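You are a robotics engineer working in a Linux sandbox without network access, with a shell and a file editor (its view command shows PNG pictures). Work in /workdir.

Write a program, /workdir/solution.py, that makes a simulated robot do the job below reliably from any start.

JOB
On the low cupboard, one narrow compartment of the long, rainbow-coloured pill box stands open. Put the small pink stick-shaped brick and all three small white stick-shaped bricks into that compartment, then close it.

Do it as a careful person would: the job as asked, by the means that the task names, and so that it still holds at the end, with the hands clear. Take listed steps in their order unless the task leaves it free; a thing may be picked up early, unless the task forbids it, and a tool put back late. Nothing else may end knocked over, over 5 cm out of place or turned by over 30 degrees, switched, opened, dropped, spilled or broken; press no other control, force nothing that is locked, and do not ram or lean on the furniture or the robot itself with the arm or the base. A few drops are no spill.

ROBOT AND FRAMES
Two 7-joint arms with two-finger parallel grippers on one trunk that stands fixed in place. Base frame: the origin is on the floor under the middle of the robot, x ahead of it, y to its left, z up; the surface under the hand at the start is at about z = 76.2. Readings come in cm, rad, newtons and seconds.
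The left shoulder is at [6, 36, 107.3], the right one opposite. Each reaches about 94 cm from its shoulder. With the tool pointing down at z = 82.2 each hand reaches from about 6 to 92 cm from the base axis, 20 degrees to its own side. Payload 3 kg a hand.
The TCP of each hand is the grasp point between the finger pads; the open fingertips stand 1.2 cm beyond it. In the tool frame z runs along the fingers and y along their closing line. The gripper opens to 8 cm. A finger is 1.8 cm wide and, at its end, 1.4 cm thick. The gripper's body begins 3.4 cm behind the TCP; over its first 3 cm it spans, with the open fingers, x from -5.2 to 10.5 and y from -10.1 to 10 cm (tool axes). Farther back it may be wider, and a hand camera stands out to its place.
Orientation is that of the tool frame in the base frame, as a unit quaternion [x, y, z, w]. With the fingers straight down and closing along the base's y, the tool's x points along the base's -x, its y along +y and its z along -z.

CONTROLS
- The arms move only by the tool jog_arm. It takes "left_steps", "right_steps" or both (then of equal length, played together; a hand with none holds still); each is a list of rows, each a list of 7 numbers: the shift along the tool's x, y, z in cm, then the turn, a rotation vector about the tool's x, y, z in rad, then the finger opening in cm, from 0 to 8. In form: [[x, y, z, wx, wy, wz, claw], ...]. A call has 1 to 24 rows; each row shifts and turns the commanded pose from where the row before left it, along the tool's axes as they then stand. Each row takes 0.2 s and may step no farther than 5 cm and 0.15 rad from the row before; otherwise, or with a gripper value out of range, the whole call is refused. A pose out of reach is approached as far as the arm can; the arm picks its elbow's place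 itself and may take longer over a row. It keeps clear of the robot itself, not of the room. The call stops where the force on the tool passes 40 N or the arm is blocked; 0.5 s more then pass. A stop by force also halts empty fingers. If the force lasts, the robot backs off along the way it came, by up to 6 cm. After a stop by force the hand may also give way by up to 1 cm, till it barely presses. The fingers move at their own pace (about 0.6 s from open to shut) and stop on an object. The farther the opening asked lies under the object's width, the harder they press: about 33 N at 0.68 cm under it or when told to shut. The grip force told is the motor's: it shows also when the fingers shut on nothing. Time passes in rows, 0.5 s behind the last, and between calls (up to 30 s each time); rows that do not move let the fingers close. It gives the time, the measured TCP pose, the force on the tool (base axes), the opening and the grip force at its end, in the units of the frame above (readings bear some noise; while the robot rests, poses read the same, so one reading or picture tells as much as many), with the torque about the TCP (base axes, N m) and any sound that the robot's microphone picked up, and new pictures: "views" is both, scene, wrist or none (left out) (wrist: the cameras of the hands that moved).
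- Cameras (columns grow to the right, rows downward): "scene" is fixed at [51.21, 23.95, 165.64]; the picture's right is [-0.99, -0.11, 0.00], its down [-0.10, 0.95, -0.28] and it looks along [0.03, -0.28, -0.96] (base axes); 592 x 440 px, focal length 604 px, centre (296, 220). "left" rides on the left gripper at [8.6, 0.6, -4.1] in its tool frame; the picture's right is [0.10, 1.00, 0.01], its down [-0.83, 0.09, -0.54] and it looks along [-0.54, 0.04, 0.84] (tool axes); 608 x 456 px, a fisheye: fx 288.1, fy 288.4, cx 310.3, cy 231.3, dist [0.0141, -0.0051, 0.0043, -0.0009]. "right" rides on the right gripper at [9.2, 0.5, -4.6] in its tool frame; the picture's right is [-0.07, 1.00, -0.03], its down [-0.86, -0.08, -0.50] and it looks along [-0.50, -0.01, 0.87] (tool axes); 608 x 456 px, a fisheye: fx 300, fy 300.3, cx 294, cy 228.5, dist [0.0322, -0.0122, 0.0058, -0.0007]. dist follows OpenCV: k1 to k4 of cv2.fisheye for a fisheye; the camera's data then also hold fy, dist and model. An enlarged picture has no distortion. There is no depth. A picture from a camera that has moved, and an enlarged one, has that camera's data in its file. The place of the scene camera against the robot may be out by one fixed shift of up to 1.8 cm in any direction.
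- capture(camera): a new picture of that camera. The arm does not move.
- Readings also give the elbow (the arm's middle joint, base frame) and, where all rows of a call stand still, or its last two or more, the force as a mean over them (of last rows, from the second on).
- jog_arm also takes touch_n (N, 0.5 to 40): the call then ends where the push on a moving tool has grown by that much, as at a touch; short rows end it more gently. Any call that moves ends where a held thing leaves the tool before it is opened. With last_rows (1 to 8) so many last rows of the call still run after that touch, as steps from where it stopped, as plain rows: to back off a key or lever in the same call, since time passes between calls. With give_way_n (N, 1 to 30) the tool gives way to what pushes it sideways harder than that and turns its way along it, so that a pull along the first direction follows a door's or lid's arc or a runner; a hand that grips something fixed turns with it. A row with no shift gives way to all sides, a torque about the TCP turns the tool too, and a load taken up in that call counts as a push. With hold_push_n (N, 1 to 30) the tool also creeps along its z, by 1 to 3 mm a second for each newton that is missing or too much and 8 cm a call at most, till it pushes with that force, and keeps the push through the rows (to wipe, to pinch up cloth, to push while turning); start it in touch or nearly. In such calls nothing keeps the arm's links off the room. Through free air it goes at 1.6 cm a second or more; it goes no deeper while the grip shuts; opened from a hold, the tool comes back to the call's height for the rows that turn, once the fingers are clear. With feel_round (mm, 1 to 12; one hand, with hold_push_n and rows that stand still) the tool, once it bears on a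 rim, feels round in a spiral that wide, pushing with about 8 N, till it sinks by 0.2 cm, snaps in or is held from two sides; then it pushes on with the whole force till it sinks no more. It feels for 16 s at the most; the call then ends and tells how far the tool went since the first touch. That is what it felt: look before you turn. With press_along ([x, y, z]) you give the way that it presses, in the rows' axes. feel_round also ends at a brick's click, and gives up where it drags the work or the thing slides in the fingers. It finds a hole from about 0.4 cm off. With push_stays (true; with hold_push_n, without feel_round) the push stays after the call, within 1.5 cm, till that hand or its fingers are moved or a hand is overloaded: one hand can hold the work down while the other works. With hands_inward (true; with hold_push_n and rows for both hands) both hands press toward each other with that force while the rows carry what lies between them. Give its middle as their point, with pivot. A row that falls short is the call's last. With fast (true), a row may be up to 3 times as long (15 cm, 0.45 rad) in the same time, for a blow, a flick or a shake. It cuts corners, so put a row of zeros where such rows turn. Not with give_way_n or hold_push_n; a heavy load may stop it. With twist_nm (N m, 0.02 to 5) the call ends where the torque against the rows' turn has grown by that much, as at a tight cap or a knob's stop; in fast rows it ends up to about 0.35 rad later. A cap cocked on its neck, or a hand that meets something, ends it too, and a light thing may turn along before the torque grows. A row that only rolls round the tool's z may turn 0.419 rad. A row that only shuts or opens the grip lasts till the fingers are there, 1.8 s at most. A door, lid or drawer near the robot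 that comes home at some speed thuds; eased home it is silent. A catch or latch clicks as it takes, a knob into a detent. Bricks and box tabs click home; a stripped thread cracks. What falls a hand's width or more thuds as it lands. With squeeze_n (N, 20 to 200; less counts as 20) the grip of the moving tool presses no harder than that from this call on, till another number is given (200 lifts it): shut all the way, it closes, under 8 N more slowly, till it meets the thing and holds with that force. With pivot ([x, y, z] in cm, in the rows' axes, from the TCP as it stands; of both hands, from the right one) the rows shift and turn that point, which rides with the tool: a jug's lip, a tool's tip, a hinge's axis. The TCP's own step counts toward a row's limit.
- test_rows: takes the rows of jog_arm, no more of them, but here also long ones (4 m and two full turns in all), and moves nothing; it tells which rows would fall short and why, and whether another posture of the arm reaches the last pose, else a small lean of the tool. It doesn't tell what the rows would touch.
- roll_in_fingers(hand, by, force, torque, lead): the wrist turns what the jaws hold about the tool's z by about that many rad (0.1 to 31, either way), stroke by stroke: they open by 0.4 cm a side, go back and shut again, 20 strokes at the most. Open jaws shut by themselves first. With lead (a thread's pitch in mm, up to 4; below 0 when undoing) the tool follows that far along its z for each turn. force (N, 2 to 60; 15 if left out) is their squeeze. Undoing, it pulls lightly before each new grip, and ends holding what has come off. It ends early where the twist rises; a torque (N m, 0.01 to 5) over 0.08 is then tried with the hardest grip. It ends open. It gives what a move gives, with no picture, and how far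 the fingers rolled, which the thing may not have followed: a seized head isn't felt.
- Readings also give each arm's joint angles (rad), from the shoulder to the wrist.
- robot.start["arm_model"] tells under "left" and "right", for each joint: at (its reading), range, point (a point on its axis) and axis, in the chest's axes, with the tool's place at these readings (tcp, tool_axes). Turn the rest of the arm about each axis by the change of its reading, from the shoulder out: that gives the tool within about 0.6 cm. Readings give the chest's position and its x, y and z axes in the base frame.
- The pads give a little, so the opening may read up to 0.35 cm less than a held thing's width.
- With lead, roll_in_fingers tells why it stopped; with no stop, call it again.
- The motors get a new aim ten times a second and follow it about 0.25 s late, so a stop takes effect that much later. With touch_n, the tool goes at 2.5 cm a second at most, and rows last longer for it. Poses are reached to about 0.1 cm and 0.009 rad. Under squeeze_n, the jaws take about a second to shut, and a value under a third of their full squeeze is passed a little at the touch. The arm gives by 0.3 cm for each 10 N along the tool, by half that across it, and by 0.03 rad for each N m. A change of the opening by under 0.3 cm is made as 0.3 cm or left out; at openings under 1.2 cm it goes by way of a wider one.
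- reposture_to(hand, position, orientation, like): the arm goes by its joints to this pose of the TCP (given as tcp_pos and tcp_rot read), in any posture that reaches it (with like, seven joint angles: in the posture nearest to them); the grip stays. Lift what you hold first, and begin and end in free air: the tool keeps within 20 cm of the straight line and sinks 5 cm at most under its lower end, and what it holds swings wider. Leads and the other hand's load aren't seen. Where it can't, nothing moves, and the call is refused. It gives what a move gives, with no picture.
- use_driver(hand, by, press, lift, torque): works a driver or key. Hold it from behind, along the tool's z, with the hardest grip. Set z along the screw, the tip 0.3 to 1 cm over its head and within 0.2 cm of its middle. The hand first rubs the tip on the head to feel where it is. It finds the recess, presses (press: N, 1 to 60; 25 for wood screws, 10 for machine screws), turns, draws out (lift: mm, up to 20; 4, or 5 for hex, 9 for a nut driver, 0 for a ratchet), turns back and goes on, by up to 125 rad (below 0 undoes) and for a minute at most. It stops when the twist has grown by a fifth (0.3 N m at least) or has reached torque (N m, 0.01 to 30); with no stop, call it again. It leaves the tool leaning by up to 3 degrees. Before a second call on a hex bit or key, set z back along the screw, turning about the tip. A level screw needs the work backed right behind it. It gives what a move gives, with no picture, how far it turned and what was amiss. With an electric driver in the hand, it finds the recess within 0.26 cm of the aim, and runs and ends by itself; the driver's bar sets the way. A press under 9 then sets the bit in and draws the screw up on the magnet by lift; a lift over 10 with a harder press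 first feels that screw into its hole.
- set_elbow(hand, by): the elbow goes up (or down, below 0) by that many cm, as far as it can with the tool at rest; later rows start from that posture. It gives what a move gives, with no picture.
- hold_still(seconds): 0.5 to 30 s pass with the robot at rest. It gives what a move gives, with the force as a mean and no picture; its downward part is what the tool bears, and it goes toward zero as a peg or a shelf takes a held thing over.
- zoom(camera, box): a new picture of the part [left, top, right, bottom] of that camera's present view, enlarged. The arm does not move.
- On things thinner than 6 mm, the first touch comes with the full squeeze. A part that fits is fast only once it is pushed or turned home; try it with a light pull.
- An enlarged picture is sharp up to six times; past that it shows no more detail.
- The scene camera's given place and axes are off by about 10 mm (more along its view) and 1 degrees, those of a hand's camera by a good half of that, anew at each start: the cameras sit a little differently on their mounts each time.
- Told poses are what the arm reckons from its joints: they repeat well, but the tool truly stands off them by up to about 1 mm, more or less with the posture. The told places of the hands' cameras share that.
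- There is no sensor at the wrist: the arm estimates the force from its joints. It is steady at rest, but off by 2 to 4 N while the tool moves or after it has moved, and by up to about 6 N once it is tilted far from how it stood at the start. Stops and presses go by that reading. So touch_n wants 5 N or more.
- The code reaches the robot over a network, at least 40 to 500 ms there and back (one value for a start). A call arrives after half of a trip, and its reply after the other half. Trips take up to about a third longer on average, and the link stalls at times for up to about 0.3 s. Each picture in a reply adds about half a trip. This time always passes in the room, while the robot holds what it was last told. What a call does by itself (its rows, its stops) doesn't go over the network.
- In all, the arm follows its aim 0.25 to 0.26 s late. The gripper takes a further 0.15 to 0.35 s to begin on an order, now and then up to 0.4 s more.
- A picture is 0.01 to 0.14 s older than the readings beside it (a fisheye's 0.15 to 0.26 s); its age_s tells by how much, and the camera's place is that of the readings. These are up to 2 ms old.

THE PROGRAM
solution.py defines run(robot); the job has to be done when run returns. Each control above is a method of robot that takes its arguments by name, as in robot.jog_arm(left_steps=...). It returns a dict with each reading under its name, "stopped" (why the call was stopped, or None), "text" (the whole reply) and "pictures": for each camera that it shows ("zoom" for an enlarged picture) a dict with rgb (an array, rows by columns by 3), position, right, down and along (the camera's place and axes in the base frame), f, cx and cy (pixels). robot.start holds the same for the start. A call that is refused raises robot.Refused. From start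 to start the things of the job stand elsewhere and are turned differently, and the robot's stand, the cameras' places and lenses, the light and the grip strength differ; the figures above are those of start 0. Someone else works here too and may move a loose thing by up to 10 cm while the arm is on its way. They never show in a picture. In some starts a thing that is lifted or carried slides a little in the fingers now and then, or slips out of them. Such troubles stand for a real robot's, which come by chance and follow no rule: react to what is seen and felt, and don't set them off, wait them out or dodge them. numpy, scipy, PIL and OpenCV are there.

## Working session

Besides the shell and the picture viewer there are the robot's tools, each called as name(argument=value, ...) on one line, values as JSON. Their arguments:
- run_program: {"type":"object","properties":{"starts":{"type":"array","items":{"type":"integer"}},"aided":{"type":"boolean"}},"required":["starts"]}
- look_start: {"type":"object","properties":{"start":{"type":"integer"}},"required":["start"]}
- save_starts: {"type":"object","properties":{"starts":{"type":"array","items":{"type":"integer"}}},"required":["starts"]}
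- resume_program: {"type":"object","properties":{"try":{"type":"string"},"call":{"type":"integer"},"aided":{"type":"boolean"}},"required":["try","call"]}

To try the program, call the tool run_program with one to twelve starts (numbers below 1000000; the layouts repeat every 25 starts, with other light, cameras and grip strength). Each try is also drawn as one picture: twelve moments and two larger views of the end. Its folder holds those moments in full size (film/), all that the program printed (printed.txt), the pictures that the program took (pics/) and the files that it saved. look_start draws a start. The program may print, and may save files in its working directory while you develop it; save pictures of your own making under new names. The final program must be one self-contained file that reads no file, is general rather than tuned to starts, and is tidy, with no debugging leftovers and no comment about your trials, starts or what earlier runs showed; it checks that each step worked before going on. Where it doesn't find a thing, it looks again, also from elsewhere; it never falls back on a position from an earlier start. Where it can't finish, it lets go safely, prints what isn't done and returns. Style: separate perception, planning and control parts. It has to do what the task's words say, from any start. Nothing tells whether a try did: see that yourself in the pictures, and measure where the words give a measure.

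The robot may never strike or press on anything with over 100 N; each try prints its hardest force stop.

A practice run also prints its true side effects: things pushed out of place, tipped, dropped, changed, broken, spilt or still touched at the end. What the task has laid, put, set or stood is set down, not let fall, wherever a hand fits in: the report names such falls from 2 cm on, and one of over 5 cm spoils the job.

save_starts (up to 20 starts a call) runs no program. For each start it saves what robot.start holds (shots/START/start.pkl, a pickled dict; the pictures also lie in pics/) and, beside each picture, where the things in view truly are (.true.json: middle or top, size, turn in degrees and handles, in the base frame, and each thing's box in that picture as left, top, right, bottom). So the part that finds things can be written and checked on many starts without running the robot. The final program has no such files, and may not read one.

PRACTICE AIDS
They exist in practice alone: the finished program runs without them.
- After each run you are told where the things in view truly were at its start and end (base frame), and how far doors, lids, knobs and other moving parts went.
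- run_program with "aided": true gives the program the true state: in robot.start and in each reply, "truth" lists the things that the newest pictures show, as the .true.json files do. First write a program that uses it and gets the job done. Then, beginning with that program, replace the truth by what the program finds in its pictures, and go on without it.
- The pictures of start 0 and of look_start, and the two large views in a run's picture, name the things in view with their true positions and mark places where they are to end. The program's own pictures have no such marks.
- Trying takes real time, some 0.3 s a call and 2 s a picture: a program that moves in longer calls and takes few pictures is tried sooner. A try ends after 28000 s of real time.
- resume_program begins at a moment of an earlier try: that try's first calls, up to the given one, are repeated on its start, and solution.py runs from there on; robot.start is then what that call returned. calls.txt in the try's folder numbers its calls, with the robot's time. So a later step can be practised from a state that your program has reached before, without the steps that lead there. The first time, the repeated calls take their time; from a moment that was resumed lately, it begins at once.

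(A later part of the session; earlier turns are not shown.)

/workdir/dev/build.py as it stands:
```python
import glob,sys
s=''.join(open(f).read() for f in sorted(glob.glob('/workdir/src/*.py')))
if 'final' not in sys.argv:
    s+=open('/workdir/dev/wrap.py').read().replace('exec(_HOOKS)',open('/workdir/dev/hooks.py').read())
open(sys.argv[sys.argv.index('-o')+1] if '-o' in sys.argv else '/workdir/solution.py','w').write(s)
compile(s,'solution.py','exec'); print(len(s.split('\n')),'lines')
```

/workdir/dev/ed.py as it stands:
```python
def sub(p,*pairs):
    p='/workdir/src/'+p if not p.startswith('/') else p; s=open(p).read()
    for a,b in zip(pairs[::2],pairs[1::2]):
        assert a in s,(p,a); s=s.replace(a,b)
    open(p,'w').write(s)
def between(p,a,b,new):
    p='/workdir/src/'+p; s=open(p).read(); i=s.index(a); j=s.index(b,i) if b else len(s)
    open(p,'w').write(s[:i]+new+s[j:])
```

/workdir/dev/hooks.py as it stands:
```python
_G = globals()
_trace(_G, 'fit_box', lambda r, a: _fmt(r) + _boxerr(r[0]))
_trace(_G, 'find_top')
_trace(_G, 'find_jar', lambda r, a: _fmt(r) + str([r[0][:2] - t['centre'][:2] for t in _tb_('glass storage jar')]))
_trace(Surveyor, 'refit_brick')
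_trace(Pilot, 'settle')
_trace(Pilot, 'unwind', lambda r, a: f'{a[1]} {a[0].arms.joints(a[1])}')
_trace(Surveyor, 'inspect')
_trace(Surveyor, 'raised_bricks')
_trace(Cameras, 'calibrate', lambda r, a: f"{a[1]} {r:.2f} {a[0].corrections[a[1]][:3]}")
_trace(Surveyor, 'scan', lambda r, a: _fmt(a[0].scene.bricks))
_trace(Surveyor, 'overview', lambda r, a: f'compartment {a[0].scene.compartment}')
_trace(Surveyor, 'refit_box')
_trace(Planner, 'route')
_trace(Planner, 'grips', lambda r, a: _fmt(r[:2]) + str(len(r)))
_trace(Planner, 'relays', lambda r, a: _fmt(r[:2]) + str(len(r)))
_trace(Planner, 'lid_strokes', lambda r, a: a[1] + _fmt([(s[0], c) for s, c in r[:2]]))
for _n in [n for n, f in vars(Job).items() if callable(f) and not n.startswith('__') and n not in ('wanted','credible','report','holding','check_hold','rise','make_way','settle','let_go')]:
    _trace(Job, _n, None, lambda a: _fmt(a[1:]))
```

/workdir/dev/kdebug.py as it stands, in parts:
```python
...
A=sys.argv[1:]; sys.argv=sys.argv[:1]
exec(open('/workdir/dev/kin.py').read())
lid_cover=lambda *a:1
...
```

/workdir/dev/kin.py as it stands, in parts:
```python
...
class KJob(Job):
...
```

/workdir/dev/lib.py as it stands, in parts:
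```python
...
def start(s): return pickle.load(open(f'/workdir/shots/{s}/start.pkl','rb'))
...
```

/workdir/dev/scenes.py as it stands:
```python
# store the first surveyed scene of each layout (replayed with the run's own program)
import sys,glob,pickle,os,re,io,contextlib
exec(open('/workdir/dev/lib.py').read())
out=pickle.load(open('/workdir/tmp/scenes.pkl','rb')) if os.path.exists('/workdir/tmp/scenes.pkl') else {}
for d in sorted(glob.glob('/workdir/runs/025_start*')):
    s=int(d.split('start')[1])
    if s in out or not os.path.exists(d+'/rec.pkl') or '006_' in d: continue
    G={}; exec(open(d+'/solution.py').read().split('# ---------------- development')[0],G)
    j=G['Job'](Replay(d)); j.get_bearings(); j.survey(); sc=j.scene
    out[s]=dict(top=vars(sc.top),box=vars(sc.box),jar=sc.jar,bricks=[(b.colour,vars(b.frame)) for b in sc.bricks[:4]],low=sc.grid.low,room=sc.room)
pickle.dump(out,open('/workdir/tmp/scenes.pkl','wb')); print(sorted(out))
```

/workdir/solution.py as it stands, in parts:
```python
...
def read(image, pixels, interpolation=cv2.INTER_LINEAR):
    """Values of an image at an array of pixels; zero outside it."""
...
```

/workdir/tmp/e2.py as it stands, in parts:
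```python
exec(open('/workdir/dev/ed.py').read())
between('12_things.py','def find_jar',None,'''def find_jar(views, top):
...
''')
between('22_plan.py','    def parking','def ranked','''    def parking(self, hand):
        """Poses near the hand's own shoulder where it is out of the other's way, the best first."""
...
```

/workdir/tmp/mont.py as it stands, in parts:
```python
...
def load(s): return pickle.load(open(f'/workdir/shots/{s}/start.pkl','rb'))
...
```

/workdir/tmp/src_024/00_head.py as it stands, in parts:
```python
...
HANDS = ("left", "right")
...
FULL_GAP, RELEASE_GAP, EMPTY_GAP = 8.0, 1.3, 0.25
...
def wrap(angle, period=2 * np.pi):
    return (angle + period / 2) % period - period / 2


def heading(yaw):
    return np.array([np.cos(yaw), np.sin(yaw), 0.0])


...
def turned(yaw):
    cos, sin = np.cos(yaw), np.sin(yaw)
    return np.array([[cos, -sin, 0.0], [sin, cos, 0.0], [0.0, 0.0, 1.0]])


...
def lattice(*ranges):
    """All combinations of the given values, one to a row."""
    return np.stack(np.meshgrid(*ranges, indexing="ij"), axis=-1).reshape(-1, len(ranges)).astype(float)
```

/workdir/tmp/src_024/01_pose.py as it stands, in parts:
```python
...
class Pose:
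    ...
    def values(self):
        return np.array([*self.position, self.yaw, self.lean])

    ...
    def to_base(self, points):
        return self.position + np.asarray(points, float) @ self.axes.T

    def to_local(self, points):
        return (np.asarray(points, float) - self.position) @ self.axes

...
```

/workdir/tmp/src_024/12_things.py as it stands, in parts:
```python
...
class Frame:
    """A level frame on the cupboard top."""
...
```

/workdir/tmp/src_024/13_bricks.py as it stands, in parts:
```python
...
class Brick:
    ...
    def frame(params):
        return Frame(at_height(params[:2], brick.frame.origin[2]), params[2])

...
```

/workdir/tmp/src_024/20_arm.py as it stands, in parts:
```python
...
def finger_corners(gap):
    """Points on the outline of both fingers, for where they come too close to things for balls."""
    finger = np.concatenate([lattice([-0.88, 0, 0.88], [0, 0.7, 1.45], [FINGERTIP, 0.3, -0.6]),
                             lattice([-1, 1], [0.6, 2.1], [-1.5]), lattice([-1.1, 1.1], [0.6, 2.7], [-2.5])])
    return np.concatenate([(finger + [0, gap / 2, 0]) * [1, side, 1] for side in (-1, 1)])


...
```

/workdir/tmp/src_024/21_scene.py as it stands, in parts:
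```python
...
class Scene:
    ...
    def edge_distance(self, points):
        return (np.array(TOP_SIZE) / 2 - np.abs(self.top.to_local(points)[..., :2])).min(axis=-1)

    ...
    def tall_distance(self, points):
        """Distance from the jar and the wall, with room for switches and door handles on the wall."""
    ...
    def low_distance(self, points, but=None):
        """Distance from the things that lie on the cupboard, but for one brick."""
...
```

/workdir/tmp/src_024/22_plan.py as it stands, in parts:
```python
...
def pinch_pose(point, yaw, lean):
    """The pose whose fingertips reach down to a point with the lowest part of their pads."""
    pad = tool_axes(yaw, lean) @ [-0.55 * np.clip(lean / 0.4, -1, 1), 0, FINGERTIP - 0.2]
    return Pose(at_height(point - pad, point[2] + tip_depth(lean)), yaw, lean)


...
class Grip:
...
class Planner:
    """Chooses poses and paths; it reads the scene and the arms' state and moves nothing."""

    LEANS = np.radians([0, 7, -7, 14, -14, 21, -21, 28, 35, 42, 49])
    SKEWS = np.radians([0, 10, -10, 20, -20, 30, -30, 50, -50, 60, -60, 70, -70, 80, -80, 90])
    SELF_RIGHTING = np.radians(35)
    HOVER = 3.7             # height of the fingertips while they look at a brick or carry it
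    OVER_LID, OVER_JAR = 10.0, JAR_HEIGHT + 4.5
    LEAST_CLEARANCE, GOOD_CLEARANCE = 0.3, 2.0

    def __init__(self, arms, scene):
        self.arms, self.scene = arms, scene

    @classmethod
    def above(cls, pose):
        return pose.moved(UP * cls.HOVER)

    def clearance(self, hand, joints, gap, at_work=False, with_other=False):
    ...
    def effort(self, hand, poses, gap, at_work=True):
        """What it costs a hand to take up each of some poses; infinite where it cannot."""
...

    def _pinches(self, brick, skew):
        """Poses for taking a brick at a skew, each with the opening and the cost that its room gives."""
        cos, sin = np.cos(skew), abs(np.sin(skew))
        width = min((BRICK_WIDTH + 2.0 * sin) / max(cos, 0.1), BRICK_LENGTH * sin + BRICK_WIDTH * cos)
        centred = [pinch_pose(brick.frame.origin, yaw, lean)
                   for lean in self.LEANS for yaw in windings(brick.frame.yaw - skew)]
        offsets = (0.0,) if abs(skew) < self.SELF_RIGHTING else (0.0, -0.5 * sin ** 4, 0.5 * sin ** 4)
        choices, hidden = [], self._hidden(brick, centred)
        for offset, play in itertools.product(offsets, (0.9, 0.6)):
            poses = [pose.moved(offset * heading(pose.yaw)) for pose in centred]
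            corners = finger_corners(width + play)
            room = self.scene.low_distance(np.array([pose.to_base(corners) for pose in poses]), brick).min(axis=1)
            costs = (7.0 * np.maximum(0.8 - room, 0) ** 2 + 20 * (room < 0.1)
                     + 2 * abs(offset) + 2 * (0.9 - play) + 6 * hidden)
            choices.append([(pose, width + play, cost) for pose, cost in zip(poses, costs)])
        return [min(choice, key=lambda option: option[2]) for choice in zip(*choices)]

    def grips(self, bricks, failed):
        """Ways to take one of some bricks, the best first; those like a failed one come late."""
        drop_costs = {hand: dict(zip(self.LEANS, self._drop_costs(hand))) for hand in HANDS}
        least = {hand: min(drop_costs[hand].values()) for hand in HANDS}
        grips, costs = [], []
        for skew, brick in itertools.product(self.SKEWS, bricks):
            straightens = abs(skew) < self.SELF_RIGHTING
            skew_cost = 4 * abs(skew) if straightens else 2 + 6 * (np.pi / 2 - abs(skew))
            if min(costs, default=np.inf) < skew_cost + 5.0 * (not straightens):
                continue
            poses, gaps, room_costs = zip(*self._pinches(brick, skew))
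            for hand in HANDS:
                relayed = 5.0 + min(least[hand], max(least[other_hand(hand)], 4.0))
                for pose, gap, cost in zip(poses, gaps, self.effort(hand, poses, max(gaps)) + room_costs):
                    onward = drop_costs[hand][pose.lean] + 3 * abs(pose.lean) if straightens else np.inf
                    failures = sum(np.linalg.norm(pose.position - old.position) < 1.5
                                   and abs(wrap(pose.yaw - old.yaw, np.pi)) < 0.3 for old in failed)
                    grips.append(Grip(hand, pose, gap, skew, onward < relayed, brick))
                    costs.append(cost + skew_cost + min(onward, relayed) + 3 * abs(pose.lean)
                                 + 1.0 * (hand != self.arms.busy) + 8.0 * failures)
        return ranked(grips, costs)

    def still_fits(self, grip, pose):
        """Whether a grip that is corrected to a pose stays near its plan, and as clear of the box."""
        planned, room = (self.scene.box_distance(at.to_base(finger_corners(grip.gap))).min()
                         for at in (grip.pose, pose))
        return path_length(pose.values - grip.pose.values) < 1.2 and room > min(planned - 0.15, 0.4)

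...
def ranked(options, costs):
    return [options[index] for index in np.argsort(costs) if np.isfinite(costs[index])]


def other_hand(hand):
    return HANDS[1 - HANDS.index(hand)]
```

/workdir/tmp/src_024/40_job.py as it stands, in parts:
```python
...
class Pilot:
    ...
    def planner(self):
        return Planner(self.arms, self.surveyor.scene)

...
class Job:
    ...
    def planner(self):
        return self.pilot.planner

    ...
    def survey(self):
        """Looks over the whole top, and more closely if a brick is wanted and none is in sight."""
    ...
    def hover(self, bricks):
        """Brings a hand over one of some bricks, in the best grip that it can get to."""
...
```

run_program(starts=[20,21,22,23,24], aided=true)

```text
start 20: the program ran to its end; ended at 18 s after 20 calls; force stops 0; side effects: none; picture: runs/025_start20/film.png
truly, at the start (base frame, cm): four-stud brick middle [47.2, 17.9, 76.8], turned -147.0 degrees; parts box top [56.4, -7.0, 76.6], turned 0.0 degrees; four-stud brick middle [56.4, 18.3, 76.8], turned 52.0 degrees; four-stud brick middle [55.3, -20.0, 76.8], turned -130.0 degrees; four-stud brick middle [52.9, 6.2, 76.8], turned 84.0 degrees; flip middle [56.3, -3.6, 80.6], turned to 125.0 degrees (shut 0.0, open 125.0); lid middle [55.5, -32.4, 93.2], turned -94.0 degrees; glass storage jar middle [55.5, -32.4, 84.7], turned -94.0 degrees; kitchen scale middle [60.7, 37.7, 77.4], turned -94.0 degrees; kitchen scale tare button middle [51.7, 32.9, 78.4], slid to -0.0 (shut 0.0, open 0.2); square brick middle [75.8, 28.9, 77.2], turned 74.0 degrees; wide brick middle [76.1, 32.7, 77.2], turned 76.0 degrees; wide brick middle [75.5, 25.1, 77.2], turned 97.0 degrees; square brick middle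 [70.7, -20.8, 77.2], turned 78.0 degrees; square brick middle [78.1, 28.4, 77.2], turned 72.0 degrees; three-stud brick middle [73.5, -21.3, 77.2], turned 73.0 degrees
truly, at the end (base frame, cm): four-stud brick middle [47.2, 17.9, 76.8], turned -147.0 degrees; parts box top [56.4, -7.0, 76.6], turned 0.0 degrees; four-stud brick middle [56.4, 18.3, 76.8], turned 52.0 degrees; four-stud brick middle [55.3, -20.0, 76.8], turned -130.0 degrees; four-stud brick middle [52.9, 6.2, 76.8], turned 84.0 degrees; flip middle [56.3, -3.6, 80.6], turned to 125.0 degrees (shut 0.0, open 125.0); lid middle [55.5, -32.4, 93.2], turned -94.0 degrees; glass storage jar middle [55.5, -32.4, 84.7], turned -94.0 degrees; flip middle [59.0, -7.1, 78.9], turned to -0.0 degrees (shut 0.0, open 125.0); flip middle [61.6, -7.1, 78.9], turned to -0.0 degrees (shut 0.0, open 125.0); flip middle [53.8, -7.1, 78.9], turned to -0.0 degrees (shut 0.0, open 125.0); flip middle [64.2, -7.0, 78.9], turned to -0.0 degrees (shut 0.0, open 125.0); flip middle [51.2, -7.1, 78.9], turned to -0.0 degrees (shut 0.0, open 125.0); kitchen scale tare button middle [51.7, 32.9, 78.4], slid to -0.0 (shut 0.0, open 0.2); flip middle [48.6, -7.2, 78.9], turned to -0.0 degrees (shut 0.0, open 125.0); kitchen scale middle [60.7, 37.7, 77.4], turned -94.0 degrees
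truly, parts that move: flip turns from 0 (shut) to 125 (open) degrees: 125 at the start, 125 to 125 on the way, 125 at the end; kitchen scale tare button slides from 0 (shut) to 2 (open) mm: -0 at the start, -0 to -0 on the way, -0 at the end; flip turns from 0 (shut) to 125 (open) degrees: 125 at the start, 125 to 125 on the way, 125 at the end; flip turns from 0 (shut) to 125 (open) degrees: -0 at the start, -0 to -0 on the way, -0 at the end; flip turns from 0 (shut) to 125 (open) degrees: -0 at the start, -0 to -0 on the way, -0 at the end; flip turns from 0 (shut) to 125 (open) degrees: -0 at the start, -0 to -0 on the way, -0 at the end; flip turns from 0 (shut) to 125 (open) degrees: -0 at the start, -0 to -0 on the way, -0 at the end; flip turns from 0 (shut) to 125 (open) degrees: -0 at the start, -0 to -0 on the way, -0 at the end
Not done: a pink brick is not in the compartment; a white brick is not in the compartment; a white brick is not in the compartment; a white brick is not in the compartment; the lid is not shut.

start 21: the program ran to its end; ended at 16 s after 20 calls; force stops 0; side effects: none; picture: runs/025_start21/film.png
truly, at the start (base frame, cm): four-stud brick middle [60.0, 1.3, 76.6], turned -84.0 degrees; parts box top [68.8, 9.4, 76.5], turned -77.0 degrees; four-stud brick middle [59.6, 15.1, 76.6], turned -22.0 degrees; four-stud brick middle [57.6, -11.1, 76.6], turned -66.0 degrees; four-stud brick middle [56.0, 2.4, 76.6], turned 87.0 degrees; flip middle [72.2, 10.2, 80.4], turned to 125.0 degrees (shut 0.0, open 125.0); lid middle [52.1, -33.0, 93.1], turned -125.0 degrees; kitchen scale tare button middle [50.3, 24.2, 78.3], slid to -0.0 (shut 0.0, open 0.2); kitchen scale middle [59.1, 29.2, 77.2],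 turned -93.0 degrees; glass storage jar middle [52.1, -33.0, 84.5], turned -125.0 degrees; flip middle [67.0, 17.0, 78.8], turned to -0.0 degrees (shut 0.0, open 125.0); flip middle [67.6, 14.5, 78.8], turned to -0.0 degrees (shut 0.0, open 125.0); flip middle [68.2, 11.9, 78.8], turned to -0.0 degrees (shut 0.0, open 125.0); four-stud brick middle [75.9, -17.7, 77.0], turned 83.0 degrees; square brick middle [75.4, -23.5, 77.0], turned 81.0 degrees; flip middle [70.5, 1.8, 78.8], turned to -0.0 degrees (shut 0.0, open 125.0)
truly, at the end (base frame, cm): four-stud brick middle [60.0, 1.3, 76.6], turned -84.0 degrees; parts box top [68.8, 9.4, 76.5], turned -77.0 degrees; four-stud brick middle [59.6, 15.1, 76.6], turned -22.0 degrees; four-stud brick middle [57.6, -11.1, 76.6], turned -66.0 degrees; four-stud brick middle [56.0, 2.4, 76.6], turned 87.0 degrees; flip middle [72.2, 10.2, 80.4], turned to 125.0 degrees (shut 0.0, open 125.0); lid middle [52.1, -33.0, 93.1], turned -125.0 degrees; glass storage jar middle [52.1, -33.0, 84.5], turned -125.0 degrees; flip middle [67.0, 17.0, 78.8], turned to -0.0 degrees (shut 0.0, open 125.0); flip middle [67.6, 14.5, 78.8], turned to -0.0 degrees (shut 0.0, open 125.0); flip middle [68.2, 11.9, 78.8], turned to -0.0 degrees (shut 0.0, open 125.0); kitchen scale middle [59.1, 29.2, 77.2], turned -93.0 degrees; kitchen scale tare button middle [50.3, 24.2, 78.3], slid to -0.0 (shut 0.0, open 0.2); flip middle [69.3, 6.9, 78.8], turned to -0.0 degrees (shut 0.0, open 125.0); wide brick middle [77.4, 22.6, 77.0], turned 101.0 degrees; square brick middle [75.4, -23.5, 77.0], turned 81.0 degrees
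truly, parts that move: flip turns from 0 (shut) to 125 (open) degrees: 125 at the start, 125 to 125 on the way, 125 at the end; kitchen scale tare button slides from 0 (shut) to 2 (open) mm: -0 at the start, -0 to -0 on the way, -0 at the end; flip turns from 0 (shut) to 125 (open) degrees: -0 at the start, -0 to -0 on the way, -0 at the end; flip turns from 0 (shut) to 125 (open) degrees: -0 at the start, -0 to -0 on the way, -0 at the end; flip turns from 0 (shut) to 125 (open) degrees: -0 at the start, -0 to -0 on the way, -0 at the end; flip turns from 0 (shut) to 125 (open) degrees: -0 at the start, -0 to -0 on the way, -0 at the end; flip turns from 0 (shut) to 125 (open) degrees: -0 at the start, -0 to -0 on the way, -0 at the end
Not done: a pink brick is not in the compartment; a white brick is not in the compartment; a white brick is not in the compartment; a white brick is not in the compartment; the lid is not shut.

start 22: the program ran to its end; ended at 21 s after 22 calls; force stops 0; side effects: none; picture: runs/025_start22/film.png
truly, at the start (base frame, cm): four-stud brick middle [43.7, -4.4, 76.9], turned -167.0 degrees; parts box top [51.7, 15.4, 76.8], turned 92.0 degrees; four-stud brick middle [41.5, 23.0, 76.9], turned -27.0 degrees; four-stud brick middle [66.8, -26.3, 76.9], turned 116.0 degrees; four-stud brick middle [44.8, 9.6, 76.9], turned 85.0 degrees; flip middle [48.3, 15.2, 80.7], turned to 125.0 degrees (shut 0.0, open 125.0); lid middle [38.9, -21.2, 93.3], turned -84.0 degrees; kitchen scale tare button middle [39.9, 31.7, 78.5], slid to -0.0 (shut 0.0, open 0.2); kitchen scale middle [49.0, 36.4, 77.5], turned -95.0 degrees; square brick middle [63.1, -17.0, 77.3], turned 79.0 degrees; flip middle [51.5,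 23.2, 79.0], turned to -0.0 degrees (shut 0.0, open 125.0); three-stud brick middle [65.9, -17.4, 77.3], turned 75.0 degrees; six-stud brick middle [68.2, -17.6, 77.3], turned 90.0 degrees; sorting tray middle [66.0, -14.4, 77.7], turned 85.0 degrees; flip middle [51.6, 20.6, 79.0], turned to -0.0 degrees (shut 0.0, open 125.0); four-stud brick middle [63.9, -11.2, 77.3], turned 81.0 degrees
truly, at the end (base frame, cm): four-stud brick middle [43.7, -4.4, 76.9], turned -167.0 degrees; parts box top [51.7, 15.4, 76.8], turned 92.0 degrees; four-stud brick middle [41.5, 23.0, 76.9], turned -27.0 degrees; four-stud brick middle [66.8, -26.3, 76.9], turned 116.0 degrees; four-stud brick middle [44.8, 9.6, 76.9], turned 85.0 degrees; flip middle [48.3, 15.2, 80.7], turned to 125.0 degrees (shut 0.0, open 125.0); lid middle [38.9, -21.2, 93.3], turned -84.0 degrees; glass storage jar middle [38.9, -21.2, 84.8], turned -84.0 degrees; flip middle [51.5, 23.2, 79.0], turned to -0.0 degrees (shut 0.0, open 125.0); flip middle [51.6, 20.6, 79.0], turned to -0.0 degrees (shut 0.0, open 125.0); flip middle [51.7, 18.0, 79.0], turned to -0.0 degrees (shut 0.0, open 125.0); kitchen scale middle [49.0, 36.4, 77.5], turned -95.0 degrees; kitchen scale tare button middle [39.9, 31.7, 78.5], slid to -0.0 (shut 0.0, open 0.2); flip middle [51.9, 12.8, 79.0], turned to -0.0 degrees (shut 0.0, open 125.0); wide brick middle [66.9, 29.0, 77.3], turned 99.0 degrees; square brick middle [63.1, -17.0, 77.3], turned 79.0 degrees
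truly, parts that move: flip turns from 0 (shut) to 125 (open) degrees: 125 at the start, 125 to 125 on the way, 125 at the end; kitchen scale tare button slides from 0 (shut) to 2 (open) mm: -0 at the start, -0 to -0 on the way, -0 at the end; flip turns from 0 (shut) to 125 (open) degrees: -0 at the start, -0 to -0 on the way, -0 at the end; flip turns from 0 (shut) to 125 (open) degrees: -0 at the start, -0 to -0 on the way, -0 at the end; flip turns from 0 (shut) to 125 (open) degrees: 125 at the start, 125 to 125 on the way, 125 at the end; flip turns from 0 (shut) to 125 (open) degrees: -0 at the start, -0 to -0 on the way, -0 at the end; flip turns from 0 (shut) to 125 (open) degrees: -0 at the start, -0 to -0 on the way, -0 at the end
Not done: a pink brick is not in the compartment; a white brick is not in the compartment; a white brick is not in the compartment; a white brick is not in the compartment; the lid is not shut.

start 23: the program ran to its end; ended at 25 s after 20 calls; force stops 0; side effects: none; picture: runs/025_start23/film.png
truly, at the start (base frame, cm): four-stud brick middle [75.2, -20.6, 76.0], turned 91.0 degrees; parts box top [76.7, 11.1, 75.9], turned -56.0 degrees; four-stud brick middle [83.6, 21.4, 76.0], turned 115.0 degrees; four-stud brick middle [71.5, -12.2, 76.0], turned -10.0 degrees; four-stud brick middle [64.9, 5.4, 76.0], turned 129.0 degrees; flip middle [79.5, 13.0, 79.8], turned to 125.0 degrees (shut 0.0, open 125.0); lid middle [86.5, -26.5, 92.5], turned -13.0 degrees; kitchen scale middle [50.0, 26.4, 76.6], turned -50.0 degrees; kitchen scale tare button middle [46.9, 16.6, 77.7], slid to -0.0 (shut 0.0, open 0.2); glass storage jar middle [86.5, -26.5, 83.9], turned -13.0 degrees; flip middle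 [81.0, 4.6, 78.2], turned to -0.0 degrees (shut 0.0, open 125.0); flip middle [79.5, 6.7, 78.2], turned to -0.0 degrees (shut 0.0, open 125.0); flip middle [78.1, 8.9, 78.2], turned to -0.0 degrees (shut 0.0, open 125.0); wide brick middle [62.5, 40.6, 76.4], turned 121.0 degrees; square brick middle [65.0, 37.7, 76.4], turned 119.0 degrees; wide brick middle [67.5, 34.7, 76.4], turned 142.0 degrees
truly, at the end (base frame, cm): four-stud brick middle [75.2, -20.6, 76.0], turned 91.0 degrees; parts box top [76.7, 11.1, 75.9], turned -56.0 degrees; four-stud brick middle [83.6, 21.4, 76.0], turned 115.0 degrees; four-stud brick middle [71.5, -12.2, 76.0], turned -10.0 degrees; four-stud brick middle [64.9, 5.4, 76.0], turned 129.0 degrees; flip middle [79.5, 13.0, 79.8], turned to 125.0 degrees (shut 0.0, open 125.0); lid middle [86.5, -26.5, 92.5], turned -13.0 degrees; glass storage jar middle [86.5, -26.5, 83.9], turned -13.0 degrees; kitchen scale middle [50.0, 26.4, 76.6], turned -50.0 degrees; kitchen scale tare button middle [46.9, 16.6, 77.7], slid to -0.0 (shut 0.0, open 0.2); flip middle [72.2, 17.4, 78.2], turned to -0.0 degrees (shut 0.0, open 125.0); wide brick middle [67.5, 34.7, 76.4], turned 142.0 degrees; square brick middle [65.0, 37.7, 76.4], turned 119.0 degrees; flip middle [73.7, 15.3, 78.2], turned to -0.0 degrees (shut 0.0, open 125.0); three-stud brick middle [69.5, 36.3, 76.4], turned 115.0 degrees; wide brick middle [62.5, 40.6, 76.4], turned 121.0 degrees
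truly, parts that move: flip turns from 0 (shut) to 125 (open) degrees: 125 at the start, 125 to 125 on the way, 125 at the end; kitchen scale tare button slides from 0 (shut) to 2 (open) mm: -0 at the start, -0 to -0 on the way, -0 at the end; flip turns from 0 (shut) to 125 (open) degrees: -0 at the start, -0 to -0 on the way, -0 at the end; flip turns from 0 (shut) to 125 (open) degrees: -0 at the start, -0 to -0 on the way, -0 at the end; flip turns from 0 (shut) to 125 (open) degrees: -0 at the start, -0 to -0 on the way, -0 at the end; flip turns from 0 (shut) to 125 (open) degrees: -0 at the start, -0 to -0 on the way, -0 at the end; flip turns from 0 (shut) to 125 (open) degrees: -0 at the start, -0 to -0 on the way, -0 at the end; flip turns from 0 (shut) to 125 (open) degrees: -0 at the start, -0 to -0 on the way, -0 at the end
Not done: a pink brick is not in the compartment; a white brick is not in the compartment; a white brick is not in the compartment; a white brick is not in the compartment; the lid is not shut.

start 24: the program ran to its end; ended at 14 s after 20 calls; force stops 0; side effects: none; picture: runs/025_start24/film.png
truly, at the start (base frame, cm): four-stud brick middle [74.3, -13.4, 75.8], turned -70.0 degrees; parts box top [60.4, 16.9, 75.7], turned 108.0 degrees; four-stud brick middle [67.1, 3.0, 75.8], turned 39.0 degrees; four-stud brick middle [72.3, -16.4, 75.8], turned 130.0 degrees; four-stud brick middle [57.9, 6.9, 75.8], turned 139.0 degrees; flip middle [57.1, 15.9, 79.6], turned to 125.0 degrees (shut 0.0, open 125.0); flip middle [58.1, 24.4, 77.9], turned to -0.0 degrees (shut 0.0, open 125.0); flip middle [58.9, 21.9, 77.9], turned to -0.0 degrees (shut 0.0, open 125.0); flip middle [59.7, 19.4, 77.9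], turned to -0.0 degrees (shut 0.0, open 125.0); flip middle [61.2, 14.5, 77.9], turned to -0.0 degrees (shut 0.0, open 125.0); pill box middle [60.4, 16.9, 76.6], turned 108.0 degrees; kitchen scale tare button middle [43.1, 21.4, 77.4], slid to -0.0 (shut 0.0, open 0.2); flip middle [62.0, 12.0, 77.9], turned to -0.0 degrees (shut 0.0, open 125.0); flip middle [62.8, 9.5, 77.9], turned to -0.0 degrees (shut 0.0, open 125.0); wide brick middle [55.3, 36.2, 76.2], turned 153.0 degrees; closed brick ring middle [67.9, 27.7, 75.8], turned -37.0 degrees
truly, at the end (base frame, cm): four-stud brick middle [74.3, -13.4, 75.8], turned -70.0 degrees; parts box top [60.4, 16.9, 75.7], turned 108.0 degrees; four-stud brick middle [67.1, 3.0, 75.8], turned 39.0 degrees; four-stud brick middle [72.3, -16.4, 75.8], turned 130.0 degrees; four-stud brick middle [57.9, 6.9, 75.8], turned 139.0 degrees; flip middle [57.1, 15.9, 79.6], turned to 125.0 degrees (shut 0.0, open 125.0); lid middle [91.7, -16.3, 92.2], turned 2.0 degrees; glass storage jar middle [91.7, -16.3, 83.7], turned 2.0 degrees; kitchen scale tare button middle [43.1, 21.4, 77.4], slid to -0.0 (shut 0.0, open 0.2); flip middle [58.1, 24.4, 77.9], turned to -0.0 degrees (shut 0.0, open 125.0); flip middle [58.9, 21.9, 77.9], turned to -0.0 degrees (shut 0.0, open 125.0); flip middle [59.7, 19.4, 77.9], turned to -0.0 degrees (shut 0.0, open 125.0); kitchen scale middle [36.4, 29.0, 76.4], turned 9.0 degrees; wide brick middle [55.3, 36.2, 76.2], turned 153.0 degrees; square brick middle [52.4, 38.6, 76.2], turned 129.0 degrees; flip middle [61.2, 14.5, 77.9], turned to -0.0 degrees (shut 0.0, open 125.0)
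truly, parts that move: flip turns from 0 (shut) to 125 (open) degrees: 125 at the start, 125 to 125 on the way, 125 at the end; flip turns from 0 (shut) to 125 (open) degrees: -0 at the start, -0 to -0 on the way, -0 at the end; flip turns from 0 (shut) to 125 (open) degrees: -0 at the start, -0 to -0 on the way, -0 at the end; flip turns from 0 (shut) to 125 (open) degrees: -0 at the start, -0 to -0 on the way, -0 at the end; flip turns from 0 (shut) to 125 (open) degrees: -0 at the start, -0 to -0 on the way, -0 at the end; kitchen scale tare button slides from 0 (shut) to 2 (open) mm: -0 at the start, -0 to -0 on the way, -0 at the end; flip turns from 0 (shut) to 125 (open) degrees: -0 at the start, -0 to -0 on the way, -0 at the end; flip turns from 0 (shut) to 125 (open) degrees: -0 at the start, -0 to -0 on the way, -0 at the end
Not done: a pink brick is not in the compartment; a white brick is not in the compartment; a white brick is not in the compartment; a white brick is not in the compartment; the lid is not shut.
```

```bash
cd /workdir && python dev/build.py final && cmp solution.py tmp/solution_024.py && echo same-as-evaluated; sed -i "s#runs/012_start\*#runs/025_start*#; s/ or s>19//" dev/scenes.py && python dev/scenes.py && cat > tmp/g.py <<'E'
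# moves of bricks by the other person, as seen in aided records
import pickle,glob,os,numpy as np
np.set_printoptions(precision=1,suppress=True,linewidth=160)
exec(open('/workdir/dev/lib.py').read())
SC=pickle.load(open('/workdir/tmp/scenes.pkl','rb'))
for s,d in sorted(SC.items()):
    print(s,np.sort([np.linalg.norm((f['origin']-d['jar'])[:2]) for c,f in d['bricks']])[:2],end='; ')
E
python tmp/g.py
```

```text
1848 lines
same-as-evaluated
[0, 1, 2, 3, 4, 5, 6, 7, 8, 9, 10, 11, 12, 13, 14, 15, 16, 17, 18, 19, 20, 21, 22, 23, 24]
0 [16.04 30.53]; 1 [18.1  25.63]; 2 [13.48 39.41]; 3 [18.24 31.31]; 4 [14.02 21.4 ]; 5 [31.36 32.72]; 6 [16.93 24.47]; 7 [19.99 34.57]; 8 [35.23 36.28]; 9 [12.32 28.67]; 10 [14.85 14.98]; 11 [10.3  18.47]; 12 [24.68 34.48]; 13 [26.27 36.72]; 14 [30.29 33.06]; 15 [15.62 20.15]; 16 [20.54 32.9 ]; 17 [20.61 26.48]; 18 [29.26 40.45]; 19 [29.69 38.33]; 20 [12.4  38.52]; 21 [22.71 35.49]; 22 [17.77 27.41]; 23 [12.49 20.58]; 24 [17.92 19.66]; 
```

```bash
cd /workdir && cat > dev/envelope.py <<'E'
# envelope.py part : share of moved bricks that no hand can hover over; hard cases go to tmp/env_part.pkl
import sys; A=sys.argv[1:]; sys.argv=sys.argv[:1]
exec(open('/workdir/dev/kin.py').read())
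part=int(A[0]); bad=[]; total=0
for s in sorted(SC)[part::2]:
    j=KJob(s,0); j.survey(); sc=j.scene; rng=np.random.default_rng(s); old=list(sc.bricks)
    for i,b in enumerate(old):
        for k in range(20):
            sc.bricks=list(old)
            while 1:
                f=Frame(b.frame.origin+heading(rng.uniform(0,6.283))*rng.uniform(4,10),rng.uniform(0,3.14)); p=f.to_base(lattice([-1.4,0,1.4],[-.35,.35],[0.1]))
                if sc.low_distance(p,b).min()>0.7 and sc.edge_distance(p).min()>1.5 and sc.tall_distance(p).min()>0.6: break
            total+=1; nb=sc.bricks[i]=Brick(b.colour,f)
            far=min(np.linalg.norm((f.origin-m.points[0])[:2]) for m in j.arms.models.values())
            if sc.tall_distance(f.origin)>9 and far<76: continue
            if not j.planner.grips([nb],[]):
                bad.append((s,i,f.origin,f.yaw)); print(s,i,f'jar {np.linalg.norm((f.origin-sc.jar)[:2]):.1f} wall {21.5-sc.top.to_local(f.origin)[0]:.1f} far {far:.0f}',flush=True)
print('total',total,'bad',len(bad)); pickle.dump(bad,open(f'/workdir/tmp/env_{part}.pkl','wb'))
E
export OMP_NUM_THREADS=1 OPENBLAS_NUM_THREADS=1; (python dev/envelope.py 0 > tmp/k0.txt 2>&1 & python dev/envelope.py 1 > tmp/k1.txt 2>&1; wait); cat tmp/k0.txt tmp/k1.txt | sort -n | tr '\n' ';' | sed 's/jar //g; s/wall //g; s/far //g'
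```

```text
    j=KJob(s,0); j.survey(); sc=j.scene; rng=np.random.default_rng(s); old=list(sc.bricks);    j=KJob(s,0); j.survey(); sc=j.scene; rng=np.random.default_rng(s); old=list(sc.bricks);  File "/workdir/dev/envelope.py", line 6, in <module>;  File "/workdir/dev/envelope.py", line 6, in <module>;  File "<string>", line 45, in __init__;  File "<string>", line 45, in __init__;  File "<string>", line 8, in start;  File "<string>", line 8, in start;0 1 7.4 23.7 56;0 1 8.2 25.4 57;0 2 35.8 4.0 75;0 2 37.8 3.8 74;0 2 37.9 3.9 74;0 2 38.0 4.1 74;0 2 38.1 3.0 75;0 2 38.3 3.1 75;FileNotFoundError: [Errno 2] No such file or directory: '/workdir/shots/20/start.pkl';FileNotFoundError: [Errno 2] No such file or directory: '/workdir/shots/21/start.pkl';Traceback (most recent call last):;Traceback (most recent call last):;1 2 19.6 19.4 91;1 2 20.4 19.8 90;1 2 21.8 19.1 90;1 2 23.4 17.4 90;1 2 24.7 14.9 93;1 2 25.1 13.6 95;1 2 25.9 14.3 91;2 1 8.2 22.0 57;2 1 8.3 25.7 53;2 1 8.6 25.5 54;9 0 7.8 22.6 56;9 0 8.6 20.4 57;10 0 52.8 3.4 70;10 2 20.6 6.5 67;10 2 20.8 5.7 68;10 2 21.0 5.5 68;10 2 21.1 5.8 68;10 2 21.4 5.0 69;10 2 21.8 4.5 70;10 2 22.8 3.8 71;10 2 23.3 3.0 71;10 2 8.3 18.5 56;10 2 8.7 17.8 57;10 3 8.5 31.1 45;10 3 8.8 34.3 41;11 0 11.0 15.4 87;11 0 12.9 14.4 87;11 0 13.0 14.3 87;11 0 7.3 25.9 76;11 0 7.6 27.5 74;12 0 48.3 3.6 73;12 0 50.3 3.6 72;12 0 51.5 3.8 72;
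```

```bash
cd /workdir && python - <<'E'
import pickle,os
for s in range(20,25):
    os.makedirs(f'shots/{s}',exist_ok=True)
    pickle.dump(pickle.load(open(f'runs/025_start{s}/rec.pkl','rb'))[0][2],open(f'shots/{s}/start.pkl','wb'))
E
export OMP_NUM_THREADS=1 OPENBLAS_NUM_THREADS=1; time (python dev/envelope.py 0 > tmp/k0.txt 2>&1 & python dev/envelope.py 1 > tmp/k1.txt 2>&1; wait); cat tmp/k0.txt tmp/k1.txt | sort -n | awk '$1>12' | tr '\n' ';' | sed 's/jar //g; s/wall //g; s/far //g'
```

```text
total 1040 bad 31;total 960 bad 22;20 0 7.4 25.5 51;20 0 8.3 24.5 53;20 0 8.4 31.5 45;22 2 8.6 33.3 42;23 1 47.8 3.3 83;23 1 51.8 4.7 78;23 1 53.2 3.0 79;23 1 55.9 3.9 75;23 2 6.8 38.1 75;23 2 7.8 38.5 74;23 2 8.1 38.6 74;23 2 8.7 39.0 73;
real	1m56.687s
user	3m39.029s
sys	0m0.353s
```

```bash
cd /workdir && cat > tmp/e1.py <<'E'
exec(open('/workdir/dev/ed.py').read())
sub('22_plan.py','''    SELF_RIGHTING = np.radians(35)
''','''    SELF_RIGHTING = np.radians(35)
    # Where the fingers meet, along and beside a brick. Where the hand does not fit over its middle,
    # they take it by one end, or one of them sweeps it along as they shut.
    MEETING_POINTS = ((0, 0), (1, 0), (-1, 0), (0, 1.2), (0, -1.2), (0, 2.2), (0, -2.2), (0, 3.2), (0, -3.2))
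''',
'''    def _pinches(self, brick, skew):''','''    def _pinches(self, brick, skew, along, aside):''',
'''        centred = [pinch_pose(brick.frame.origin, yaw, lean)
''','''        centred = [pinch_pose(brick.frame.to_base([along, 0, 0]) + aside * heading(yaw + np.pi / 2), yaw, lean)
''',
'''            corners = finger_corners(width + play)
''','''            gap = width + play + 2 * abs(aside)
            corners = finger_corners(gap)
''',
'''[(pose, width + play, cost) for pose, cost''','''[(pose, gap, cost if gap <= FULL_GAP else np.inf) for pose, cost''')
between('22_plan.py','        for skew, brick in itertools.product(self.SKEWS, bricks):','    def still_fits(','''        for (along, aside), skew, brick in itertools.product(self.MEETING_POINTS, self.SKEWS, bricks):
            straightens = abs(skew) < self.SELF_RIGHTING
            neat = straightens and not (along or aside)
            risk = 4 * abs(skew) if straightens else 2 + 6 * (np.pi / 2 - abs(skew))
            risk += 6 * abs(along) + (4 + 2 * risk) * abs(aside)
            if min(costs, default=np.inf) < risk + 5.0 * (not neat) or along and not straightens:
                continue
            poses, gaps, room_costs = zip(*self._pinches(brick, skew, along, aside))
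            for hand in HANDS:
                relayed = 5.0 + min(least[hand], max(least[other_hand(hand)], 4.0))
                for pose, gap, cost in zip(poses, gaps, self.effort(hand, poses, max(gaps)) + room_costs):
                    onward = drop_costs[hand][pose.lean] + 3 * abs(pose.lean) if neat else np.inf
                    failures = sum(np.linalg.norm(pose.position - old.position) < 1.5
                                   and abs(wrap(pose.yaw - old.yaw, np.pi)) < 0.3 for old in failed)
                    grips.append(Grip(hand, pose, gap, skew, onward < relayed, brick))
                    costs.append(cost + risk + min(onward, relayed) + 3 * abs(pose.lean)
                                 + 1.0 * (hand != self.arms.busy) + 8.0 * failures)
        return ranked(grips, costs)

''')
E
python tmp/e1.py; cat > dev/envelope2.py <<'E'
# envelope2.py part [leans] : the hard cases again
import sys; A=sys.argv[1:]; sys.argv=sys.argv[:1]
exec(open('/workdir/dev/kin.py').read())
if A[1:]: Planner.LEANS=np.radians(eval(A[1]))
n=0; C=pickle.load(open('/workdir/tmp/env_0.pkl','rb'))+pickle.load(open('/workdir/tmp/env_1.pkl','rb'))
for k,(s,i,o,yaw) in list(enumerate(C))[int(A[0])::2]:
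    j=KJob(s,0); j.survey(); sc=j.scene; nb=sc.bricks[i]=Brick(sc.bricks[i].colour,Frame(o,yaw)); t=time.time()
    far=min(np.linalg.norm((o-m.points[0])[:2]) for m in j.arms.models.values())
    try:
        g=j.hover([nb]); d=(pinch_pose(o,g.pose.yaw,g.pose.lean).position-g.pose.position)@turned(g.pose.yaw)
        r=f"{g.hand[0]}{np.degrees(g.pose.lean):.0f}/{np.degrees(g.skew):.0f} off{d[0]:.1f},{d[1]:.1f}"
    except Setback: r='NONE'; n+=1
    print(f'{k}: L{s} j{np.linalg.norm((o-sc.jar)[:2]):.1f} w{21.5-sc.top.to_local(o)[0]:.1f} f{far:.0f}',r,f'{time.time()-t:.0f}s',flush=True)
print('999 none',n)
E
export OMP_NUM_THREADS=1 OPENBLAS_NUM_THREADS=1; time (python dev/envelope2.py 0 > tmp/k0.txt 2>&1 & python dev/envelope2.py 1 > tmp/k1.txt 2>&1; wait); cat tmp/k0.txt tmp/k1.txt | sort -n
```

```text
0: L0 j7.4 w23.7 f56 NONE 8s
1: L0 j8.2 w25.4 f57 r49/-50 off-0.0,1.2 8s
2: L0 j38.3 w3.1 f75 NONE 7s
3: L0 j38.1 w3.0 f75 NONE 7s
4: L0 j37.8 w3.8 f74 NONE 7s
5: L0 j37.9 w3.9 f74 l-21/-30 off-0.9,0.5 5s
6: L0 j35.8 w4.0 f75 NONE 7s
7: L0 j38.0 w4.1 f74 l-14/90 off-0.0,2.2 7s
8: L2 j8.2 w22.0 f57 r49/50 off0.0,-1.2 8s
9: L2 j8.3 w25.7 f53 r49/-30 off-0.0,1.2 8s
10: L2 j8.6 w25.5 f54 r49/0 off-0.0,1.2 5s
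11: L10 j52.8 w3.4 f70 l-21/80 off-0.5,-1.2 7s
12: L10 j21.0 w5.5 f68 NONE 7s
13: L10 j20.8 w5.7 f68 NONE 7s
14: L10 j20.6 w6.5 f67 NONE 7s
15: L10 j23.3 w3.0 f71 NONE 7s
16: L10 j8.3 w18.5 f56 r49/-60 off0.3,-1.2 9s
17: L10 j21.4 w5.0 f69 NONE 7s
18: L10 j22.8 w3.8 f71 NONE 7s
19: L10 j8.7 w17.8 f57 r49/20 off-0.0,-1.2 9s
20: L10 j21.8 w4.5 f70 NONE 7s
21: L10 j21.1 w5.8 f68 NONE 7s
22: L10 j8.8 w34.3 f41 l42/0 off-0.0,-2.2 6s
23: L10 j8.5 w31.1 f45 l42/0 off0.0,-2.2 7s
24: L12 j50.3 w3.6 f72 l42/-80 off0.5,-2.2 9s
25: L12 j51.5 w3.8 f72 l-21/-80 off-0.5,1.2 8s
26: L12 j48.3 w3.6 f73 l-21/30 off-0.9,-0.5 5s
27: L20 j7.4 w25.5 f51 NONE 7s
28: L20 j8.3 w24.5 f53 r49/0 off1.0,-0.0 5s
29: L20 j8.4 w31.5 f45 l49/10 off0.0,-1.2 7s
30: L22 j8.6 w33.3 f42 r49/0 off1.0,0.0 6s
31: L1 j25.1 w13.6 f95 NONE 6s
32: L1 j24.7 w14.9 f93 NONE 6s
33: L1 j21.8 w19.1 f90 r49/80 off-0.0,-2.2 7s
34: L1 j20.4 w19.8 f90 r42/-20 off0.9,-0.3 3s
35: L1 j23.4 w17.4 f90 NONE 6s
36: L1 j25.9 w14.3 f91 NONE 6s
37: L1 j19.6 w19.4 f91 NONE 6s
38: L9 j7.8 w22.6 f56 r49/-30 off0.9,-0.5 7s
39: L9 j8.6 w20.4 f57 r-21/-20 off-0.9,0.3 10s
40: L11 j7.6 w27.5 f74 NONE 7s
41: L11 j7.3 w25.9 f76 NONE 7s
42: L11 j13.0 w14.3 f87 r49/-50 off-0.0,2.2 8s
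43: L11 j12.9 w14.4 f87 r49/80 off-0.0,2.2 8s
44: L11 j11.0 w15.4 f87 NONE 6s
45: L23 j55.9 w3.9 f75 NONE 7s
46: L23 j53.2 w3.0 f79 NONE 7s
47: L23 j47.8 w3.3 f83 NONE 7s
48: L23 j51.8 w4.7 f78 l42/10 off0.0,-2.2 7s
49: L23 j7.8 w38.5 f74 r49/-50 off-0.0,2.2 9s
50: L23 j6.8 w38.1 f75 NONE 7s
51: L23 j8.1 w38.6 f74 r49/0 off-0.0,1.2 6s
52: L23 j8.7 w39.0 f73 r42/20 off-0.0,-1.2 7s
999 none 12
999 none 14
real	3m13.921s
user	6m16.089s
sys	0m0.475s
```

```bash
cd /workdir && export OMP_NUM_THREADS=1 OPENBLAS_NUM_THREADS=1; L="[0,7,-7,14,-14,21,-21,28,-28,35,42,49,55]"; time (python dev/envelope2.py 0 $L > tmp/s1.txt 2>&1 & python dev/envelope2.py 1 $L > tmp/s2.txt 2>&1; wait); cat tmp/s1.txt tmp/s2.txt | sort -n | grep -E "NONE|none|-28/|55/"
```

```text
0: L0 j7.4 w23.7 f56 NONE 9s
1: L0 j8.2 w25.4 f57 r-28/-70 off0.0,-1.2 10s
2: L0 j38.3 w3.1 f75 NONE 8s
3: L0 j38.1 w3.0 f75 NONE 8s
4: L0 j37.8 w3.8 f74 NONE 8s
6: L0 j35.8 w4.0 f75 r-28/30 off-0.0,2.2 9s
8: L2 j8.2 w22.0 f57 l-28/60 off-0.0,1.2 8s
12: L10 j21.0 w5.5 f68 NONE 8s
13: L10 j20.8 w5.7 f68 NONE 8s
14: L10 j20.6 w6.5 f67 NONE 8s
15: L10 j23.3 w3.0 f71 NONE 8s
16: L10 j8.3 w18.5 f56 r-28/10 off-1.0,-0.2 6s
17: L10 j21.4 w5.0 f69 NONE 8s
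18: L10 j22.8 w3.8 f71 NONE 8s
19: L10 j8.7 w17.8 f57 r-28/90 off-0.5,0.0 11s
20: L10 j21.8 w4.5 f70 NONE 8s
21: L10 j21.1 w5.8 f68 NONE 7s
22: L10 j8.8 w34.3 f41 l-28/30 off0.0,0.0 4s
23: L10 j8.5 w31.1 f45 l-28/10 off0.0,1.2 6s
24: L12 j50.3 w3.6 f72 l-28/-60 off0.0,0.0 8s
25: L12 j51.5 w3.8 f72 l-28/-80 off0.5,0.0 9s
26: L12 j48.3 w3.6 f73 l-28/30 off0.0,0.0 5s
27: L20 j7.4 w25.5 f51 NONE 8s
28: L20 j8.3 w24.5 f53 l-28/0 off-1.0,0.0 5s
29: L20 j8.4 w31.5 f45 l-28/20 off-0.0,1.2 7s
30: L22 j8.6 w33.3 f42 l-28/10 off-1.0,-0.2 5s
31: L1 j25.1 w13.6 f95 NONE 7s
32: L1 j24.7 w14.9 f93 NONE 7s
35: L1 j23.4 w17.4 f90 NONE 6s
36: L1 j25.9 w14.3 f91 NONE 7s
37: L1 j19.6 w19.4 f91 NONE 6s
39: L9 j8.6 w20.4 f57 r-28/0 off-1.0,0.0 10s
40: L11 j7.6 w27.5 f74 NONE 8s
41: L11 j7.3 w25.9 f76 NONE 7s
44: L11 j11.0 w15.4 f87 NONE 7s
45: L23 j55.9 w3.9 f75 NONE 7s
46: L23 j53.2 w3.0 f79 NONE 7s
47: L23 j47.8 w3.3 f83 NONE 7s
49: L23 j7.8 w38.5 f74 r-28/80 off-0.0,2.2 8s
50: L23 j6.8 w38.1 f75 NONE 7s
52: L23 j8.7 w39.0 f73 r-28/80 off0.0,0.0 5s
999 none 12
999 none 13
real	3m26.337s
user	6m29.815s
sys	0m0.470s
```

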